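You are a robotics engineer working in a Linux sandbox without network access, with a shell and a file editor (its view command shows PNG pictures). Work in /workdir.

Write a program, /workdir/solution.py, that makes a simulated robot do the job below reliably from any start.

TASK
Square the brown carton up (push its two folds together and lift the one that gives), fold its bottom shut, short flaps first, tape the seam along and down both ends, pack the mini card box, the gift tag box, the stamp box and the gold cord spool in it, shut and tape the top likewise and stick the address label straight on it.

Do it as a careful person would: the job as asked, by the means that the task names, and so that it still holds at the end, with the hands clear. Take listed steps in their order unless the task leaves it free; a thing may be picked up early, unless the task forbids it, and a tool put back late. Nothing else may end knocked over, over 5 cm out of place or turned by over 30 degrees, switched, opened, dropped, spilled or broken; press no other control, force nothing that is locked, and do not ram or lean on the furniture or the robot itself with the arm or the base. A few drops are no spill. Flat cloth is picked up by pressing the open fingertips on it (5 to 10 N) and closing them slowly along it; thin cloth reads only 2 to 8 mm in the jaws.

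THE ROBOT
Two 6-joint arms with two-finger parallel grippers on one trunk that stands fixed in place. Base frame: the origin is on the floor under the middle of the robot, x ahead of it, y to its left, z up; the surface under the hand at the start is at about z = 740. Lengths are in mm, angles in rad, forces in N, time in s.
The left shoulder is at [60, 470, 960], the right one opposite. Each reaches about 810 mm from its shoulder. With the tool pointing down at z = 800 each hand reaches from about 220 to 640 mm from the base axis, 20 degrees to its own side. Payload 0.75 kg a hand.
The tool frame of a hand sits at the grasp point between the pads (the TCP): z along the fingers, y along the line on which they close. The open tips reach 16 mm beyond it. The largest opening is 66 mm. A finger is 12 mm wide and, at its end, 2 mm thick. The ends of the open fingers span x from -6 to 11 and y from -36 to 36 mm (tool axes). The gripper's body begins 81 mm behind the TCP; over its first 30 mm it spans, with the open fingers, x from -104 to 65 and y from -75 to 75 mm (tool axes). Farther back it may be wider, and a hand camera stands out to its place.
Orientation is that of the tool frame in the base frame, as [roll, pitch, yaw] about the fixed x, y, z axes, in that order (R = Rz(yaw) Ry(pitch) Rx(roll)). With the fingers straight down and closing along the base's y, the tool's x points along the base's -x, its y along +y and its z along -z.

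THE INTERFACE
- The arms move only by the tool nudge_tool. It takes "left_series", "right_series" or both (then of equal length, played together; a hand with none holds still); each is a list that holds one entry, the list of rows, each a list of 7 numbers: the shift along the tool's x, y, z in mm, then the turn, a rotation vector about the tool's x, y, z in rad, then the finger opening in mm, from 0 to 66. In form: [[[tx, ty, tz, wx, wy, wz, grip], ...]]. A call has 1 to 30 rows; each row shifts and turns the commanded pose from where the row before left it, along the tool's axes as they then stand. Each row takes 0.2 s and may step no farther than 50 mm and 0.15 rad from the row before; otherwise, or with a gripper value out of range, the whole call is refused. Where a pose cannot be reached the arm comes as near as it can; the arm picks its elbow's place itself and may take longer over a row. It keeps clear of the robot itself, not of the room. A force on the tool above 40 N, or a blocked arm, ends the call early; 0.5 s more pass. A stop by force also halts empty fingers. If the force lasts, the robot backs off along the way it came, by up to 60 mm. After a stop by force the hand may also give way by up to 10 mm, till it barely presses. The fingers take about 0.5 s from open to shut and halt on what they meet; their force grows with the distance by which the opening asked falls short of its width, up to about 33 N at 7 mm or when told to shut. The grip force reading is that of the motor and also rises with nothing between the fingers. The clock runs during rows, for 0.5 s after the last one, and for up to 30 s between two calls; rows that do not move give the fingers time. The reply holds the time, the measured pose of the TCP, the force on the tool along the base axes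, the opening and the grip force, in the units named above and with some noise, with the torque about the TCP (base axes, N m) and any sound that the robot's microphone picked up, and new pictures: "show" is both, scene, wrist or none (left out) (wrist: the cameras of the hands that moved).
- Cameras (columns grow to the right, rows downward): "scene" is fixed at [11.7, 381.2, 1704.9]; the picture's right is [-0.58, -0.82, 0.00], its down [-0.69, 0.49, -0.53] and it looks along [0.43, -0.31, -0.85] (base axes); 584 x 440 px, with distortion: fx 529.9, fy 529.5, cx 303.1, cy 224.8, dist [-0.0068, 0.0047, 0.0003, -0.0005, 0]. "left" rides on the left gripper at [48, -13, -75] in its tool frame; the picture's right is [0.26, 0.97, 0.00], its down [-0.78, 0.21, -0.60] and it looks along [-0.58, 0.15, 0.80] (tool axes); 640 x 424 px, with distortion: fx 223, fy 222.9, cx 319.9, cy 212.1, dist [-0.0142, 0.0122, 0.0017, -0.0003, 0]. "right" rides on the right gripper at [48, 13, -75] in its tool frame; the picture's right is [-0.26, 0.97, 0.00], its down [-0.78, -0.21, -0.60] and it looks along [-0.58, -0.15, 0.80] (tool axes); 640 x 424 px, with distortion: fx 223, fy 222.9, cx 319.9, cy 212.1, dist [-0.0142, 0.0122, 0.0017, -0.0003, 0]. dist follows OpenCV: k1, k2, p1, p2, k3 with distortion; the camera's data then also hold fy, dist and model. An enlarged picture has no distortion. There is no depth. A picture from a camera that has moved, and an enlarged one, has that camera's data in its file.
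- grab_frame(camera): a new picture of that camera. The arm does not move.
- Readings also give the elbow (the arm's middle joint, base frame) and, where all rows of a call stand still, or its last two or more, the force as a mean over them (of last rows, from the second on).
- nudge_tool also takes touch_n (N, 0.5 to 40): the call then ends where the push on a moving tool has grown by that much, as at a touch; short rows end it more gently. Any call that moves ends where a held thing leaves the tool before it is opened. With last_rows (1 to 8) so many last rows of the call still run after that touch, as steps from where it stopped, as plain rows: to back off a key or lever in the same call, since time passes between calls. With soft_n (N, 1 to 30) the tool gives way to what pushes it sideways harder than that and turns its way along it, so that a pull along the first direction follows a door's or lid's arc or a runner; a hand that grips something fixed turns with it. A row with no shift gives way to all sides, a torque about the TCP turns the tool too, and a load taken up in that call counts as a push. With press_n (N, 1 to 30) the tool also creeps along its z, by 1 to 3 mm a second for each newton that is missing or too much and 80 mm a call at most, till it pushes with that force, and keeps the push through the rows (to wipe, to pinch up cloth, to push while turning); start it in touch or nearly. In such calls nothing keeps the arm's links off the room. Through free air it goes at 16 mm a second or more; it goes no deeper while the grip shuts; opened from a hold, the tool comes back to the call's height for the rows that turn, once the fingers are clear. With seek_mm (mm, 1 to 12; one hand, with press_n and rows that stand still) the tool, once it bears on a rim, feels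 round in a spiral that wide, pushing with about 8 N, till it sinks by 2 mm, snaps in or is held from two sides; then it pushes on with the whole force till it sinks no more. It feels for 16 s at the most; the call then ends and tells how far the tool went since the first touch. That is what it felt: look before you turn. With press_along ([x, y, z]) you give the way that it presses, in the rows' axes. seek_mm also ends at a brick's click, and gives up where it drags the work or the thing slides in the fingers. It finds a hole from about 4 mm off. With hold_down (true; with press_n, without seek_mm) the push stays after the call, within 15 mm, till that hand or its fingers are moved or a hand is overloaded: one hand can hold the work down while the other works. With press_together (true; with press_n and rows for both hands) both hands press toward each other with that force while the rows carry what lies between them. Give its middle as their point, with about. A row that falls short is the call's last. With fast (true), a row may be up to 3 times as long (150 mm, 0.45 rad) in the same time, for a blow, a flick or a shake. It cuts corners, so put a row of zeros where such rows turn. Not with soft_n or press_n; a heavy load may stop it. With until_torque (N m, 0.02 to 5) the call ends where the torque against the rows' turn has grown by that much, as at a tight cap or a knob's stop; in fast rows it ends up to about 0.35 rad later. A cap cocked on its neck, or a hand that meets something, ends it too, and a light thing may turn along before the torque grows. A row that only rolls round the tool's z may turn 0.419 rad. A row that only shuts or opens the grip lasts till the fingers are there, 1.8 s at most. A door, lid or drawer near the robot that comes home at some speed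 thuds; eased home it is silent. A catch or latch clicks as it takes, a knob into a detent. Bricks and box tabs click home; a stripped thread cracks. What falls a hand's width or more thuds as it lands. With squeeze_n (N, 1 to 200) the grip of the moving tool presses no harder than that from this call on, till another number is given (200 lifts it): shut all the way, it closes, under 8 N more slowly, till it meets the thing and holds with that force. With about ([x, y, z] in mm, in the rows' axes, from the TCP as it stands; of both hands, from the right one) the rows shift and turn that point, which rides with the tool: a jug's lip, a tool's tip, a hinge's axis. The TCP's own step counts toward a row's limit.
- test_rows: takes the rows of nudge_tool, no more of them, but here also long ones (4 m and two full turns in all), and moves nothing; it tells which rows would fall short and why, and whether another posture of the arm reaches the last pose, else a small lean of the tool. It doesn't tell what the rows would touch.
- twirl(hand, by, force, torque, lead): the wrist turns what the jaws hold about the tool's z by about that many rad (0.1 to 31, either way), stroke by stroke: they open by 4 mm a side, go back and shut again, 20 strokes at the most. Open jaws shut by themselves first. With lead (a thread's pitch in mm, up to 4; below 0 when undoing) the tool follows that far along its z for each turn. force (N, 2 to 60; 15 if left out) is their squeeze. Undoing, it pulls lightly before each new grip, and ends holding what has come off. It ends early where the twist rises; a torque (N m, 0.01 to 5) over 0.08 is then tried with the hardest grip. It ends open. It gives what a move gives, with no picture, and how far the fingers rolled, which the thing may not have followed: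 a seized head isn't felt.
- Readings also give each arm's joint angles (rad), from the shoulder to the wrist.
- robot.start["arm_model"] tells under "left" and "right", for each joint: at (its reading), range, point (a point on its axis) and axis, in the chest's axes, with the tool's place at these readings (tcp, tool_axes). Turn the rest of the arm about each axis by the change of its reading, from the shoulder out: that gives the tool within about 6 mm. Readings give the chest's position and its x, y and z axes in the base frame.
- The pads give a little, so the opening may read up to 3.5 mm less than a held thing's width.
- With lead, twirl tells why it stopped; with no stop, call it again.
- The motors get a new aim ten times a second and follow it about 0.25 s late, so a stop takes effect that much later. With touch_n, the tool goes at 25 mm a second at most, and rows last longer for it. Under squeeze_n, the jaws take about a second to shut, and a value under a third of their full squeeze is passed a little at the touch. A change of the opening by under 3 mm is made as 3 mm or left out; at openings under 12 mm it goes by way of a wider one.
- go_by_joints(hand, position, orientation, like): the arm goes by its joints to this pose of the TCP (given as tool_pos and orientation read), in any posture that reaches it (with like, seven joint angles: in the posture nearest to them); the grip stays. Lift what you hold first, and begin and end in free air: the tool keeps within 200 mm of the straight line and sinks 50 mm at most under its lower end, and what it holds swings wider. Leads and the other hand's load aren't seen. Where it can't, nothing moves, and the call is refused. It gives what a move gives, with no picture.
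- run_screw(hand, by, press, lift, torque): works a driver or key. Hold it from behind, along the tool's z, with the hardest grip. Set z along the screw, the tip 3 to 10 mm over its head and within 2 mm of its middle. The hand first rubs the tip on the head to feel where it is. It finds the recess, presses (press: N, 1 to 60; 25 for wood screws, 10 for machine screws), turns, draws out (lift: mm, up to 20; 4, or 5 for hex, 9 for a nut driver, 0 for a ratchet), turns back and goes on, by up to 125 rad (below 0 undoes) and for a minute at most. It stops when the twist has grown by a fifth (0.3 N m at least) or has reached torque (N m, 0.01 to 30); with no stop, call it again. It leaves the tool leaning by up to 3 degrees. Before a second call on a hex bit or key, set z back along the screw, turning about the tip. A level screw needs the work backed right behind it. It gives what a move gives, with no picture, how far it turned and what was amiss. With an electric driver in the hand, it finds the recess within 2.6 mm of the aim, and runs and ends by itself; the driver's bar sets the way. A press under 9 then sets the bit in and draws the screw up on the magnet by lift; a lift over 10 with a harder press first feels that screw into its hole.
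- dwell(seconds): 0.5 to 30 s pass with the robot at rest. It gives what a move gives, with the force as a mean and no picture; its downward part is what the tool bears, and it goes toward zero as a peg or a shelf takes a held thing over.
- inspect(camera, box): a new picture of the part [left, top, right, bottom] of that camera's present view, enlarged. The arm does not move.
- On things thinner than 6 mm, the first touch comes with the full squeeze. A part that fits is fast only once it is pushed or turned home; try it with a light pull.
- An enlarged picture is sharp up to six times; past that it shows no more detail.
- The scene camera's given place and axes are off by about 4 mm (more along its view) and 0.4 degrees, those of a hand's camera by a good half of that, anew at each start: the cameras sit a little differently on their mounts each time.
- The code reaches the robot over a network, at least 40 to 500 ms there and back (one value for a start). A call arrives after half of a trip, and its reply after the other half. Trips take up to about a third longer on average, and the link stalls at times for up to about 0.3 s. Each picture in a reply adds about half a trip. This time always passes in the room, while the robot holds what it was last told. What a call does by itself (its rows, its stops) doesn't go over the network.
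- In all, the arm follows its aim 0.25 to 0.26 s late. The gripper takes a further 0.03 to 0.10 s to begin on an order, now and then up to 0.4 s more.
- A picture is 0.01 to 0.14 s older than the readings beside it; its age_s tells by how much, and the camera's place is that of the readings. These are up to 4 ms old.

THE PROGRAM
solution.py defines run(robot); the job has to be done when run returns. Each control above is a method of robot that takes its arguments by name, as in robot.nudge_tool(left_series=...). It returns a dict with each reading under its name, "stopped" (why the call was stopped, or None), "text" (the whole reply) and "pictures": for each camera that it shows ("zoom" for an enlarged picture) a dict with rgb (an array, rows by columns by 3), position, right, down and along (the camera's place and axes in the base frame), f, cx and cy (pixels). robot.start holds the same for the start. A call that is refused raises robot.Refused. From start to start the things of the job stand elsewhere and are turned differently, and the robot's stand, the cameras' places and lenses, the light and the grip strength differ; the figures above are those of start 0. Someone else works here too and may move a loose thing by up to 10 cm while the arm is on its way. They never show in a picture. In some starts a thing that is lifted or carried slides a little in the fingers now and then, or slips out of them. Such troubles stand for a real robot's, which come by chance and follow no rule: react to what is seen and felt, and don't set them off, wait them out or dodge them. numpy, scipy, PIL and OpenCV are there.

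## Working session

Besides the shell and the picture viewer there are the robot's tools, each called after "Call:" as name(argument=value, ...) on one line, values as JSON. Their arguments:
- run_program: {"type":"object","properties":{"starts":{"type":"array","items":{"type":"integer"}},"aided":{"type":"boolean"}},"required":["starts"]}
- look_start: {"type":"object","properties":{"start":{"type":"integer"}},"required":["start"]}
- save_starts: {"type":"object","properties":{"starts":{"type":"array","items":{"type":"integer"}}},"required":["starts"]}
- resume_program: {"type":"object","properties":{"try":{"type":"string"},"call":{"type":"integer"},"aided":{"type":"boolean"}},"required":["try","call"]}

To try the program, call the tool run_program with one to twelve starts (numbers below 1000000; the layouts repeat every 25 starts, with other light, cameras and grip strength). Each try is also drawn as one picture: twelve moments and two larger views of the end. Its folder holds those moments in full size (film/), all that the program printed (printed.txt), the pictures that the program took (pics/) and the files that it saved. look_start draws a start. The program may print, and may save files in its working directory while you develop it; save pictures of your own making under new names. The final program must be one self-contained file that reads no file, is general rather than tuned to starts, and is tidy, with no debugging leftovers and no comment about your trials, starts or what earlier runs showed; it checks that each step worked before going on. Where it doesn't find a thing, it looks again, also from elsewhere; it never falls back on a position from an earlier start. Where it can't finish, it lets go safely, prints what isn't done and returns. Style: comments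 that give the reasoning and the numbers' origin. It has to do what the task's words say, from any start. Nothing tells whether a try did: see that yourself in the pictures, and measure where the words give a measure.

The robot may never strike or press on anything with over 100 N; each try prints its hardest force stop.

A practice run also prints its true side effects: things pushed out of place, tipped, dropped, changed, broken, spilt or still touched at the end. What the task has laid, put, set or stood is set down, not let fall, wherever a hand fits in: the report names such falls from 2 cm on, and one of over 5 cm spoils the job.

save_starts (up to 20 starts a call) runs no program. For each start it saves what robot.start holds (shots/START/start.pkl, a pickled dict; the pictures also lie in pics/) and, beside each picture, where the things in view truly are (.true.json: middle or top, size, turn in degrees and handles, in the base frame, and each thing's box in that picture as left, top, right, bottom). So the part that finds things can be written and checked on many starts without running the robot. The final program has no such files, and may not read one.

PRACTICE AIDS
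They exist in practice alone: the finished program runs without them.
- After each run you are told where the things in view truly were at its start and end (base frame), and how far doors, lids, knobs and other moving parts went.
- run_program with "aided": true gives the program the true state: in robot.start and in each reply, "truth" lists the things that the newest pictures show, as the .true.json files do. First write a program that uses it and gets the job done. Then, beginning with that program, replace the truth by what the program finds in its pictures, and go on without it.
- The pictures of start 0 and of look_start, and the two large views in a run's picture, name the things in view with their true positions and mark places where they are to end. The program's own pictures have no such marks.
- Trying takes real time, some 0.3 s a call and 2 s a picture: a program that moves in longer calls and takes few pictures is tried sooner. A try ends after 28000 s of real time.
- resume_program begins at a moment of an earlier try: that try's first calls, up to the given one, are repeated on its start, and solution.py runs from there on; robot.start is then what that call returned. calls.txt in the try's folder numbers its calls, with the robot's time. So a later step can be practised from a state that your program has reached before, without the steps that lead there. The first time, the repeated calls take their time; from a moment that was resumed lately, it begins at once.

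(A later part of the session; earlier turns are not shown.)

```bash
cd /workdir; cut -c1-150 runs/036_start10/printed.txt | grep -v miss | head -40; cut -c1-150 runs/032_start10/printed.txt | tail; cut -c1-150 runs/049_start10/printed.txt | grep -v pads
```

```text
   grip left 1 1.70 (20,-50,-1)
   grip left 3 0.23 (0,10,-1)
   grip right 1 1.63 (-20,50,1)
   grip right 3 0.40 (0,-20,1)
swung [100] K[398 1 871] hd -91 up[0 0 57] skew 81 F0[0,0,-1,0] F1[?,0,?,1] |l d[0 0 1] w36 |r d[-1 0 -2] w36
   grip right 1 0.25 (-80,20,-1)
   pick fold a short flap left 1.42 (25,0,-30,40)
a15 [106] K[395 1 872] hd -92 up[0 0 57] skew 82 F0[0,0,10,0] F1[0,?,0,?] |l d[7 6 1] w0 |r d[0 -4 -6] w3
a35 [108] K[396 1 872] hd -92 up[0 0 57] skew 82 F0[0,0,25,-1] F1[0,?,0,?] |l d[11 9 6] w0 |r d[1 -5 -6] w3
a60 [110] K[393 -1 871] hd -91 up[0 0 57] skew 82 F0[0,0,42,-4] F1[?,-1,0,?] |l d[17 9 16] w0 |r d[0 -4 -5] w3
a90 [112] K[390 -4 871] hd -91 up[0 0 57] skew 84 F0[0,-1,66,-8] F1[?,-3,0,?] |l d[21 4 29] w0 |r d[-2 -1 -5] w3
a110 [114] K[385 -9 871] hd -90 up[0 0 57] skew 88 F0[0,-1,103,-1] F1[?,-4,0,?] |l d[10 -2 18] w0 |r d[-5 3 -4] w3
a125 [116] K[387 -8 871] hd -90 up[0 0 57] skew 87 F0[0,-1,128,-1] F1[?,-2,0,?] |l d[-3 -6 9] w0 |r d[-5 5 -4] w3
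a140 [118] K[387 -8 871] hd -90 up[0 0 57] skew 87 F0[0,0,148,-1] F1[?,-2,0,?] |l d[-2 -5 6] w0 |r d[-5 7 -3] w3
creased [120] K[387 -8 871] hd -90 up[0 0 57] skew 87 F0[0,0,149,-1] F1[?,-2,0,?] |l d[-2 -5 6] w0 |r d[-5 7 -3] w3
off [124] K[391 -6 871] hd -91 up[0 0 57] skew 88 F0[0,0,89,-1] F1[?,?,0,0] |l d[1 -2 2] w0 |r d[0 2 -3] w36
== checkpoint s1 at call 124, t=258.6
   grip left 1 0.57 (80,-30,1)
   pick fold a short flap right 2.89 (25,10,210,40)
a15 [130] K[388 -6 872] hd -92 up[0 0 57] skew 88 F0[11,0,89,-1] F1[0,?,0,?] |l d[2 3 -3] w2 |r d[4 -6 -1] w0
a35 [132] K[389 -5 871] hd -91 up[0 0 57] skew 88 F0[28,0,89,-1] F1[0,?,0,?] |l d[3 3 -3] w2 |r d[8 -7 3] w0
a60 [134] K[385 -5 871] hd -92 up[0 0 57] skew 89 F0[52,0,89,-1] F1[0,-2,?,?] |l d[0 3 -3] w2 |r d[11 -9 7] w0
a90 [136] K[384 -4 871] hd -93 up[0 0 57] skew 90 F0[89,0,89,-1] F1[0,-2,?,?] |l d[-2 1 -1] w2 |r d[10 -5 9] w0
a110 [138] K[383 -5 871] hd -93 up[0 0 57] skew 90 F0[114,0,89,-1] F1[0,-2,?,?] |l d[-3 -1 -1] w2 |r d[5 -1 10] w0
a125 [140] K[383 -4 871] hd -93 up[0 0 57] skew 90 F0[132,0,89,-1] F1[0,-2,?,?] |l d[-4 -2 0] w2 |r d[-1 5 6] w0
a140 [142] K[384 -4 871] hd -93 up[0 0 57] skew 90 F0[143,0,89,-1] F1[0,-1,?,?] |l d[-5 -4 1] w2 |r d[0 8 10] w0
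creased [144] K[384 -4 871] hd -93 up[0 0 57] skew 90 F0[143,0,89,-1] F1[0,-1,?,?] |l d[-5 -4 1] w2 |r d[0 8 10] w0
off [148] K[386 -8 871] hd -93 up[0 0 57] skew 91 F0[85,0,88,-1] F1[0,?,?,1] |l d[0 0 -2] w36 |r d[2 -2 -2] w0
== checkpoint short at call 149, t=291.5
   grip left 1 1.35 (0,-40,1)
   grip left 3 0.94 (0,30,-1)
   grip right 1 12.00 None
   grip right 3 0.40 (0,-10,1)
swung [157] K[429 -7 871] hd -36 up[0 0 57] skew 88 F0[85,0,88,-1] F1[0,?,?,1] |l d[-3 0 0] w36 |r d[1 0 2] w36
== checkpoint swung at call 157, t=309.5
   pick fold a flap left 0.44 (z[-0.14 -0.64 -0.76] y[ 0.67  0.51 -0.55],0,62,0)
   pick fold a flap right 0.35 (z[ 0.35  0.48 -0.8 ] y[-0.64 -0.5  -0.58],0,62,0)
a8 [161] K[431 -5 871] hd -37 up[0 0 57] skew 88 F0[85,5,88,7] F1[?,0,?,1] |l d[9 9 -1] w0 |r d[0 -1 1] w0
a15 [163] K[434 -3 871] hd -37 up[0 0 57] skew 88 F0[85,10,88,16] F1[?,1,?,0] |l d[17 17 2] w0 |r d[0 -1 1] w0
a25 [165] K[434 -3 871] hd -38 up[0 0 57] skew 88 F0[85,14,88,26] F1[?,1,?,0] |l d[23 21 3] w0 |r d[1 -1 3] w0
a15 [97] K[449 15 871] hd -74 up[0 0 57] skew 64 F0[6,-1,6,-1] F1[0,?,0,1] |l d[2 3 3] w0 |r d[3 -2 2] w0
a30 [99] K[441 17 871] hd -55 up[0 0 57] skew 48 F0[5,-2,5,-2] F1[0,0,?,1] |l d[3 3 2] w0 |r d[3 -1 1] w0
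a50 [101] K[435 18 871] hd -45 up[0 0 57] skew 34 F0[3,-1,2,-2] F1[0,0,?,1] |l d[4 2 3] w0 |r d[3 -2 2] w0
a70 [103] K[440 15 871] hd -41 up[0 0 57] skew 26 F0[2,0,2,0] F1[0,0,?,0] |l d[4 1 7] w0 |r d[3 -3 3] w0
a90 [105] K[442 14 871] hd -39 up[0 0 57] skew 22 F0[1,0,1,0] F1[0,0,?,0] |l d[5 2 6] w0 |r d[5 -3 4] w0
a105 [107] K[444 16 871] hd -38 up[0 0 57] skew 21 F0[0,1,1,0] F1[0,0,?,-2] |l d[6 1 7] w0 |r d[7 1 14] w0
a120 [109] K[444 16 871] hd -38 up[0 0 57] skew 21 F0[-1,2,1,0] F1[0,0,?,-2] |l d[6 -3 22] w0 |r d[8 6 29] w0
held [111] K[444 16 871] hd -38 up[0 0 57] skew 21 F0[-1,2,1,0] F1[0,0,?,-2] |l d[5 -4 22] w0 |r d[8 6 29] w0
off [113] K[444 26 880] hd -36 up[-5 5 57] skew 45 F0[-1,2,1,0] F1[0,0,?,2] |l d[1 -1 -1] w0 |r d[-1 0 -3] w0
== checkpoint short at call 114, t=241.0
   pick take hold of the carton left 1.27 (45,42,0,-1)
   pick take hold of the carton right 0.64 (35,42,0,1)
squeezed [250] K[427 -11 872] hd -35 up[0 0 -57] skew 88 F0[0,1,0,?] F1[90,90,90,90] |l d[-15 -2 0] w66 |r d[18 -19 -2] w66
 plan [427 -17 884] 10 [252] K[424 -14 883] hd -37 up[1 8 -57] skew 88 F0[0,1,0,?] F1[90,90,90,90] |l d[-16 -3 -6] w66 |r d[17 -20 -4] w66
 plan [426 -21 893] 21 [254] K[424 -19 892] hd -42 up[0 18 -54] skew 88 F0[0,1,0,?] F1[90,90,90,90] |l d[-11 -1 -5] w66 |r d[17 -21 -4] w66
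 plan [424 -25 897] 31 [256] K[423 -23 896] hd -49 up[0 28 -50] skew 88 F0[0,1,0,?] F1[90,90,?,90] |l d[-4 1 -3] w66 |r d[18 -22 -3] w66
 plan [419 -26 910] 42 [258] K[413 -26 905] hd -59 up[0 41 -41] skew 88 F0[0,1,0,0] F1[?,90,?,90] |l d[2 5 -5] w66 |r d[18 -20 -4] w66
 plan [411 -22 903] 53 [260] K[397 -24 897] hd -72 up[0 50 -27] skew 88 F0[0,1,0,0] F1[?,90,?,90] |l d[4 7 -5] w66 |r d[15 -18 -4] w66
 plan [400 -10 890] 63 [262] K[382 -9 887] hd -89 up[-1 55 -17] skew 88 F0[0,1,0,0] F1[?,90,?,90] |l d[9 12 -3] w66 |r d[9 -14 -5] w66
 plan [438 -10 884] 57 [264] K[423 -9 881] hd -90 up[0 52 -23] skew 88 F0[0,1,0,0] F1[?,90,?,90] |l d[13 14 -2] w66 |r d[9 -14 -2] w66
 plan [464 -10 870] 68 [266] K[452 -10 868] hd -90 up[0 54 -18] skew 88 F0[0,1,0,0] F1[?,90,?,?] |l d[13 17 -2] w66 |r d[9 -17 -3] w66
 plan [486 -10 851] 79 [268] K[481 -9 850] hd -90 up[-1 56 -12] skew 88 F0[0,1,0,0] F1[?,?,?,?] |l d[15 20 -2] w66 |r d[13 -19 -2] w66
 plan [505 -10 828] 89 [270] K[500 -10 829] hd -90 up[-1 57 -2] skew 88 F0[0,1,0,1] F1[?,?,?,?] |l d[17 22 0] w66 |r d[14 -22 -1] w66
turned [272] K[496 -11 824] hd -90 up[0 57 0] skew 88 F0[0,1,0,1] F1[?,90,?,?] |l d[-2 0 -6] w66 |r d[-2 -1 0] w66
== checkpoint lying at call 272, t=480.7
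   pick take the carton by a flap right 2.37 (-20,30,-1)
gripped [279] K[495 -10 824] hd -89 up[0 57 0] skew 88 F0[0,0,0,1] F1[?,?,?,?] |l d[-2 0 0] w66 |r d[1 1 -1] w3
 plan [474 -7 838] [281] K[476 -7 838] hd -90 up[0 50 28] skew 88 F0[0,0,0,1] F1[?,?,?,90] |l d[-2 0 0] w66 |r d[1 2 -2] w3
 plan [452 -4 826] [283] K[456 -8 827] hd -90 up[0 31 48] skew 88 F0[0,0,0,1] F1[?,90,90,90] |l d[-2 0 0] w66 |r d[1 -1 2] w3
 plan [430 0 793] [285] K[430 -5 794] hd -91 up[0 1 57] skew 88 F0[0,1,0,1] F1[?,?,90,90] |l d[-2 0 0] w66 |r d[2 -2 4] w2
stood [288] K[431 -5 792] hd -91 up[0 0 57] skew 88 F0[0,1,0,1] F1[?,?,90,90] |l d[-2 0 0] w66 |r d[0 0 -1] w36
parked [290] K[430 -5 792] hd -91 up[0 0 57] skew 88 F0[0,?,0,?] F1[?,?,?,?] |l d[-2 0 0] w66 |r d[2 -1 -2] w36
== checkpoint open2 at call 290, t=514.9
```

```bash
cd /workdir && ls && cat b.sh && wc -l src/*
```

```text
b.sh
build.py
calfit.py
calmod.py
design.py
dry.py
dv.py
fake.py
mont.py
off.py
pics
runs
sagfit.py
sagfit2.py
shots
solution.py
src
start0
t1.py
t2.py
t3.py
t4.py
t5.py
v
python3 build.py a_geom.py b_kin.py c_rig.py d_cal.py e_plan.py f_things.py h_job.py x_dev.py x_truth.py x_exp.py x_main.py
  107 src/a_geom.py
   89 src/b_kin.py
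  260 src/c_rig.py
  165 src/d_cal.py
  187 src/e_plan.py
  122 src/f_things.py
  659 src/h_job.py
   34 src/x_cal.py
   75 src/x_dev.py
   19 src/x_exp.py
   10 src/x_main.py
   32 src/x_sag.py
   75 src/x_truth.py
 1834 total
```

```bash
cd /workdir && cat src/a_geom.py src/b_kin.py src/c_rig.py
```

```text
import copy

import cv2
import numpy as np
from scipy import ndimage
from scipy.optimize import least_squares
from scipy.spatial.distance import cdist
from scipy.spatial.transform import Rotation

# ---------------------------------------------------------------------------
# Geometry. A pose is a 4 x 4 matrix in the base frame; lengths are in mm.
# ---------------------------------------------------------------------------
X, Y, Z = np.eye(3)
DEG = np.pi / 180
HANDS = ("left", "right")


class Trouble(Exception):
    """A step that could not be done."""


def unit(v):
    v = np.asarray(v, float)
    return v / np.linalg.norm(v)


def rot(v):
    """Matrix of a rotation vector."""
    return cv2.Rodrigues(np.asarray(v, float).reshape(3, 1))[0]


def rotvec(R):
    return Rotation.from_matrix(R).as_rotvec()


def pose(p=(0, 0, 0), R=None):
    T = np.eye(4)
    T[:3, 3] = p
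    if R is not None:
        T[:3, :3] = R
    return T


def inv(T):
    return pose(-T[:3, :3].T @ T[:3, 3], T[:3, :3].T)


def at(T, P):
    """Points given in the frame T, in the frame that T is given in."""
    return np.asarray(P, float) @ T[:3, :3].T + T[:3, 3]


def shifted(T, d):
    return pose(d) @ T


def turn_about(point, v):
    R = rot(v)
    return pose(np.asarray(point, float) - R @ point, R)


def axes(z, x=None, y=None):
    """Rotation with this z axis and with x (or y) as near as can be to the given way."""
    z = unit(z)
    if x is not None:
        x = unit(np.asarray(x, float) - z * (z @ x))
        return np.column_stack([x, np.cross(z, x), z])
    y = unit(np.asarray(y, float) - z * (z @ y))
    return np.column_stack([np.cross(y, z), y, z])


def blend(A, B, s):
    R = A[:3, :3] @ rot(s * rotvec(A[:3, :3].T @ B[:3, :3]))
    return pose(A[:3, 3] + s * (B[:3, 3] - A[:3, 3]), R)


def gap(A, B):
    """Distance and angle between two poses."""
    return np.linalg.norm(A[:3, 3] - B[:3, 3]), np.linalg.norm(rotvec(A[:3, :3].T @ B[:3, :3]))


def wrap(a):
    return (a + np.pi) % (2 * np.pi) - np.pi


def heading(v):
    return np.arctan2(v[1], v[0])


def level(angle):
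    return np.array([np.cos(angle), np.sin(angle), 0.0])


def rx(a):
    c, s = np.cos(a), np.sin(a)
    return np.array([[1, 0, 0], [0, c, -s], [0, s, c]])


def ry(a):
    c, s = np.cos(a), np.sin(a)
    return np.array([[c, 0, s], [0, 1, 0], [-s, 0, c]])


def rz(a):
    c, s = np.cos(a), np.sin(a)
    return np.array([[c, -s, 0], [s, c, 0], [0, 0, 1]])


class Chain:
    """One arm: waist, shoulder, elbow and a wrist whose three axes meet in a point.

    Its angles are those of the readings without the unused third one; waist, forearm roll and
    tool roll are signed so that the same formulas serve both arms.
    """

    def __init__(self, model, chest):
        used = [0, 1, 3, 4, 5, 6]
        point = np.array(model["point"])[used] + chest
        self.side = 1 if point[0][1] > 0 else -1
        self.sign = np.array([-self.side, 1, 1, -self.side, 1, -self.side])
        self.limit = np.sort(np.array(model["range"])[used] * self.sign[:, None], axis=1)
        self.shoulder = point[1]
        upper = point[2] - point[1]
        self.upper = np.linalg.norm(upper)
        self.fore = np.linalg.norm(point[4] - point[2])
        self.hand = np.linalg.norm(np.array(model["tcp"]) + chest - point[4])
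        q = self.angles(model["at"])
        self.crook = np.arctan2(upper @ level(q[0]), upper[2]) - q[1]

    def angles(self, reading):
        return np.array(reading)[[0, 1, 3, 4, 5, 6]] * self.sign

    def reading(self, q):
        return np.insert(q * self.sign, 2, 0.0).tolist()

    def links(self, q):
        """Elbow, wrist, the six joint axes and the tool's pose."""
        R0 = rz(q[0])
        elbow = self.shoulder + self.upper * (R0 @ ry(q[1] + self.crook)[:, 2])
        R2 = R0 @ ry(q[1] + q[2])
        wrist = elbow + self.fore * R2[:, 2]
        R4 = R2 @ rz(q[3]) @ ry(q[4])
        R = R4 @ rz(q[5])
        joint_axes = np.array([Z, R0[:, 1], R0[:, 1], R2[:, 2], R4[:, 1], R[:, 2]])
        return elbow, wrist, joint_axes, pose(wrist + self.hand * R[:, 2], R)

    def forward(self, q):
        return self.links(q)[3]

    def jacobian(self, q):
        elbow, wrist, a, T = self.links(q)
        arms = T[:3, 3] - np.array([self.shoulder, self.shoulder, elbow, wrist, wrist, wrist])
        return np.vstack([np.cross(a, arms).T, a.T])

    def inverse(self, T, near=None, flip=None):
        """Angles for a tool pose (elbow up); a pose out of reach gives the stretched arm.

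        Of the two wrist postures it takes the one nearer to `near`, or the one named by `flip`.
        """
        w = T[:3, 3] - self.hand * T[:3, 2] - self.shoulder
        waist = np.arctan2(w[1], w[0])
        d = np.linalg.norm(w)
        bend = np.arccos(np.clip((d * d - self.upper ** 2 - self.fore ** 2) / (2 * self.upper * self.fore), -1, 1))
        lean = np.arctan2(np.hypot(w[0], w[1]), w[2]) - np.arctan2(
            self.fore * np.sin(bend), self.upper + self.fore * np.cos(bend))
        M = (rz(waist) @ ry(lean + bend)).T @ T[:3, :3]
        found = []
        for s in ((1, -1) if flip is None else (-1,) if flip else (1,)):
            q = np.array([waist, lean - self.crook, bend + self.crook, np.arctan2(s * M[1, 2], s * M[0, 2]),
                          s * np.arccos(np.clip(M[2, 2], -1, 1)), np.arctan2(s * M[2, 1], -s * M[2, 0])])
            if near is not None:
                q[[3, 5]] = near[[3, 5]] + wrap(q[[3, 5]] - near[[3, 5]])
            found.append(q)
        return found[0] if near is None else min(found, key=lambda q: np.abs(q - near).sum())

    def weight(self, q, load=None):
        """Torque of gravity about each joint (N m); load is (kg, point in the tool frame)."""
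        elbow, wrist, a, T = self.links(q)
        s = self.shoulder
        # Masses (kg) of an arm of this build, each with the last joint that carries it.
        parts = [(0.8, s + 0.7 * (elbow - s), 1), (0.8, elbow + 0.35 * (wrist - elbow), 2),
                 (0.3, elbow + 0.85 * (wrist - elbow), 3), (0.4, wrist + 45 * T[:3, 2], 4),
                 (0.7, wrist + 115 * T[:3, 2] - 10 * T[:3, 0], 5)]
        if load is not None:
            parts.append((load[0], at(T, load[1]), 5))
        pivots = np.array([s, s, elbow, wrist, wrist, wrist])
        torque = np.zeros(6)
        for mass, centre, last in parts:
            d = centre - pivots[:last + 1]
            torque[:last + 1] += 9.81e-3 * mass * (d[:, 0] * a[:last + 1, 1] - d[:, 1] * a[:last + 1, 0])
        return torque

    def room(self, q):
        """How far (rad) the angles are from the nearest joint stop or from the stretched arm."""
        return min((q - self.limit[:, 0]).min(), (self.limit[:, 1] - q).min(), q[2] - self.crook - 0.05)


# ---------------------------------------------------------------------------
# Pictures and motion.
# ---------------------------------------------------------------------------
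TABLE = 740.0
ROW_S = 0.2
OPEN = 66.0
# The soft joints yield to torque (rad per N m) and trail their command by their friction (rad).
JOINT_GIVE = np.array([0.13, 0.13, 0.12, 0.9, 0.7, 2.0]) * DEG
JOINT_YIELD = np.array([0.75, 0.28, 0.25, 0.9, 0.7, 2.5]) * DEG
JOINT_DRAG = np.array([0.27, 0.6, 0.48, 0.12, 0.13, 0.28]) * DEG


def camera_pose(picture):
    u, _, vt = np.linalg.svd(np.column_stack([picture["right"], picture["down"], picture["along"]]))
    return pose(picture["position"], u @ vt)


class View:
    """A picture without distortion and the pose of its camera (x right, y down, z along)."""

    def __init__(self, picture, T, name):
        self.T, self.name = T, name
        self.f, self.centre = float(picture["f"]), np.array([picture["cx"], picture["cy"]]) - 0.5   # counted from pixel middles
        self.rgb = np.ascontiguousarray(picture["rgb"])
        if picture.get("dist") is not None:
            K = np.array([[self.f, 0, self.centre[0]], [0, picture["fy"], self.centre[1]], [0, 0, 1]])
            even = K.copy()
            even[1, 1] = self.f
            maps = cv2.initUndistortRectifyMap(K, np.array(picture["dist"], float), None, even, self.rgb.shape[1::-1], cv2.CV_32FC1)
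            self.rgb = cv2.remap(self.rgb, *maps, cv2.INTER_CUBIC, borderMode=cv2.BORDER_REPLICATE)
        self.size = np.array(self.rgb.shape[1::-1])

    @property
    def eye(self):
        return self.T[:3, 3]

    def project(self, P):
        Q = (np.asarray(P, float) - self.eye) @ self.T[:3, :3]
        return self.f * Q[..., :2] / np.maximum(Q[..., 2:], 1.0) + self.centre

    def rays(self, uv):
        xy = (np.asarray(uv, float) - self.centre) / self.f
        d = np.concatenate([xy, np.ones_like(xy[..., :1])], -1) @ self.T[:3, :3].T
        return d / np.linalg.norm(d, axis=-1, keepdims=True)

    def hit(self, uv, height):
        """Where the rays of these pixels cross a level plane."""
        d = self.rays(uv)
        return self.eye + d * ((height - self.eye[2]) / np.minimum(d[..., 2:], -1e-3))

    def holds(self, uv, margin=2):
        return ((uv >= margin) & (uv <= self.size - 1 - margin)).all(-1)


def sample(image, uv):
    """Values of an image at pixel places of any array shape."""
    flat = np.clip(uv, -9, 9999).astype(np.float32).reshape(-1, 2)
    n = len(flat)
    grid = np.concatenate([flat, np.zeros((-n % 512, 2), np.float32)]).reshape(-1, 512, 2)
    values = cv2.remap(image, grid, None, cv2.INTER_LINEAR)
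    return values.reshape(-1, *image.shape[2:])[:n].reshape(uv.shape[:-1] + image.shape[2:])


class Arm:
    """What is known of one arm. `aim` is where the tool should truly be, `command` what the robot holds."""

    def __init__(self, name, start):
        self.name = name
        self.chain = Chain(start["arm_model"][name], np.array(start["chest position"]))
        self.offset = np.zeros(6)       # true minus read joint angles, from the calibration
        self.mount = np.eye(4)          # the camera's true pose in its stated pose
        self.load = None                # mass (kg) and middle (tool frame) of what the hand holds
        self.carried = None             # balls that cover it
        self.flipped = False            # whether the wrist is bent backward
        self.grip = OPEN
        self.read(start)
        self.resume()

    def read(self, reply):
        key = self.name + "_"
        self.read_pose = pose(reply[key + "tool_pos"], Rotation.from_euler("xyz", reply[key + "orientation"]).as_matrix())
        self.read_q = self.chain.angles(reply[key + "joint angles"])
        self.force = np.array(reply[key + "ft_force"])
        self.width = reply[key + "gripper_width"]

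    def resume(self):
        """Go on from where the arm stands, as the robot does after a stop."""
        self.aim_q = self.q
        self.command = self.read_pose
        self.drag = np.zeros(6)
        self.bias = np.zeros(6)

    @property
    def q(self):
        return self.read_q + self.offset

    @property
    def now(self):
        return self.chain.forward(self.q)

    @property
    def aim(self):
        return self.chain.forward(self.aim_q)

    def solve(self, T):
        """Angles for a tool pose, with the wrist bent the way that it is now."""
        return self.chain.inverse(T, flip=self.flipped)

    def order(self, q):
        """The pose to command so that the joints truly come to q, in spite of sag and friction."""
        self.drag = np.clip(self.drag + 4 * (q - self.aim_q), -JOINT_DRAG, JOINT_DRAG)
        self.bias = self.bias * np.exp(-np.abs(q - self.aim_q).max())
        self.aim_q = q
        own = self.chain.weight(q)
        sag = JOINT_GIVE * own + JOINT_YIELD * (self.chain.weight(q, self.load) - own)
        return self.chain.forward(q - self.offset - sag + self.drag + self.bias)

    def pressing(self, T, force, point=(0, 0, 16)):
        """The aim that leaves the tool at T while this point of it pushes with the force (N, base frame)."""
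        q = self.solve(T)
        torque = self.chain.jacobian(q).T @ np.r_[force, np.cross(T[:3, :3] @ point, force)] / 1000
        return self.chain.forward(q + JOINT_YIELD * torque)

    def row(self, q):
        step = inv(self.command) @ self.order(q)
        shift, turn = step[:3, 3], rotvec(step[:3, :3])
        cut = min(1.0, 49.0 / (np.linalg.norm(shift) + 1e-9), 0.147 / (np.linalg.norm(turn) + 1e-9))
        shift, turn = np.round(shift * cut, 1), np.round(turn * cut, 3)
        self.command = self.command @ pose(shift, rot(turn))
        return shift.tolist() + turn.tolist() + [float(self.grip)]


class Rig:
    """The robot, moved and seen in true coordinates."""

    def __init__(self, robot):
        self.robot = robot
        self.arms = {h: Arm(h, robot.start) for h in HANDS}
        self.left, self.right = self.arms["left"], self.arms["right"]
        self.lenses = {c: {k: v for k, v in p.items() if k != "rgb"} | {"size": p["rgb"].shape[1::-1]}
                       for c, p in robot.start["pictures"].items()}
        self.scene_pose = camera_pose(self.lenses["scene"])
        self.heard = ""
        for h, arm in self.arms.items():
            arm.camera = inv(arm.read_pose) @ camera_pose(self.lenses[h])

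    def call(self, control, **arguments):
        reply = getattr(self.robot, control)(**arguments)
        for h, arm in self.arms.items():
            if h + "_tool_pos" in reply:
                arm.read(reply)
        self.heard += " ".join(line for line in reply["text"].split("\n") if "heard:" in line)
        return reply

    def camera(self, name):
        if name == "scene":
            return self.scene_pose
        arm = self.arms[name]
        return arm.now @ arm.camera @ arm.mount

    def look(self, name, points=None, margin=1.15):
        """A picture; with points, enlarged (6 times at most) so that it just shows them."""
        T, lens = self.camera(name), self.lenses[name]
        if points is not None:
            Q = at(inv(T), points).reshape(-1, 3)
            uv = lens["f"] * Q[:, :2] / np.maximum(Q[:, 2:], 1.0) + [lens["cx"], lens["cy"]]
            size = np.array(lens["size"], float)
            low, high = np.clip(uv.min(0), 0, size), np.clip(uv.max(0), 0, size)
            half = size / 2 * np.clip(((high - low) / size).max() * margin, 1 / 6, 1)
            if half[0] < 0.45 * size[0]:
                middle = np.clip((low + high) / 2, half, size - half)
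                box = np.round(np.r_[middle - half, middle + half]).astype(int).tolist()
                return View(self.call("inspect", camera=name, box=box)["pictures"]["zoom"], T, name)
        return View(self.call("grab_frame", camera=name)["pictures"][name], T, name)

    def play(self, joints, **options):
        """Run the arms through these true joint angles, one row each. Tells whether all rows ran."""
        count = len(next(iter(joints.values())))
        for first in range(0, count, 30):
            series = {h + "_series": [[self.arms[h].row(q) for q in qs[first:first + 30]]] for h, qs in joints.items()}
            reply = self.call("nudge_tool", **series, **options)
            if reply["stopped"] or "out of reach" in reply["text"]:
                print("stopped:", reply["stopped"] or "out of reach")
                for h in joints:
                    self.arms[h].resume()
                    self.jump(h, self.arms[h].q)
                return False
        return True

    def move(self, speed=150.0, spin=0.6, rest=0, squeeze=None, **paths):
        """Straight moves through the given poses; both hands pass their poses at the same moments."""
        paths = {h: [self.arms[h].aim] + (list(p) if isinstance(p, list) else [p]) for h, p in paths.items()}
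        legs = max(len(p) for p in paths.values())
        paths = {h: p + p[-1:] * (legs - len(p)) for h, p in paths.items()}
        steps = np.array([[gap(a, b) for a, b in zip(p, p[1:])] for p in paths.values()]).max(0)
        clock = np.r_[0, np.cumsum(np.maximum((steps / [speed, spin]).max(1), 1e-3))]
        # Every corner of a long leg gets a row of its own; short legs are run through.
        marks = [0.0]
        for a, b in zip(clock, clock[1:]):
            if b - marks[-1] > 0.6 * ROW_S or b == clock[-1]:
                marks += np.linspace(marks[-1], b, int(np.ceil((b - marks[-1]) / ROW_S - 0.05)) + 1 or 2)[1:].tolist() or [b]
        joints = {}
        for h, path in paths.items():
            chain, q, joints[h] = self.arms[h].chain, self.arms[h].aim_q, []
            for t in marks[1:] + marks[-1:] * rest:
                k = min(np.searchsorted(clock, t - 1e-9) - 1, legs - 2)
                q = chain.inverse(blend(path[k], path[k + 1], (t - clock[k]) / (clock[k + 1] - clock[k])), q)
                joints[h].append(q)
        return self.play(joints, **({} if squeeze is None else {"squeeze_n": squeeze}))

    def rows_of(self, pace=0.45, **ways):
        """Postures, one a row, that take the arms through these true joint angles and end together."""
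        joints = {}
        for h, way in ways.items():
            arm, joints[h] = self.arms[h], []
            for a, b in zip([arm.aim_q] + way, way):
                poses = [arm.chain.forward(k) for k in np.linspace(a, b, 9)]
                far, turn = np.array([gap(*pair) for pair in zip(poses, poses[1:])]).max(0) * 8
                count = max(np.abs(b - a).max() / (2 * pace * ROW_S), far / (100 * pace), turn / (0.3 * pace))
                joints[h] += list(np.linspace(a, b, int(count) + 3)[1:])
        count = max(len(qs) for qs in joints.values()) + 1
        return {h: qs + qs[-1:] * (count - len(qs)) for h, qs in joints.items()}

    def jump(self, hand, q):
        """Let the robot plan the way to these true joint angles; this may change the wrist posture."""
        arm = self.arms[hand]
        arm.bias = np.zeros(6)
        T = arm.order(q)
        try:
            reply = self.call("go_by_joints", hand=hand, position=T[:3, 3].tolist(), like=arm.chain.reading(q - arm.offset),
                              orientation=Rotation.from_matrix(T[:3, :3]).as_euler("xyz").tolist())
        except self.robot.Refused as refusal:
            reply = {"stopped": str(refusal)}
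        if reply["stopped"]:
            print("stopped:", reply["stopped"])
            arm.resume()
            return False
        arm.command = T
        arm.aim_q = arm.chain.inverse(arm.aim, arm.q)
        return True

    def settle(self, *hands, tolerance=1.2, tries=3):
        """In free air, trim the commands till the tools stand at their aims."""
        for _ in range(tries):
            late = [self.arms[h] for h in hands if gap(self.arms[h].now, self.arms[h].aim) @ np.array([1, 100]) > tolerance + 0.5]
            if not late:
                return
            for arm in late:
                error = arm.aim_q - arm.q
                error[np.abs(error) < 0.0012] = 0
                arm.bias = arm.bias + 0.8 * error
                arm.drag = np.where(error == 0, arm.drag, np.sign(error) * JOINT_DRAG)
            self.play({arm.name: [arm.aim_q] * 3 for arm in late})

    def fingers(self, squeeze=None, rows=4, **widths):
        for h, width in widths.items():
            self.arms[h].grip = width
        self.play({h: [self.arms[h].aim_q] * rows for h in widths}, **({} if squeeze is None else {"squeeze_n": squeeze}))
```

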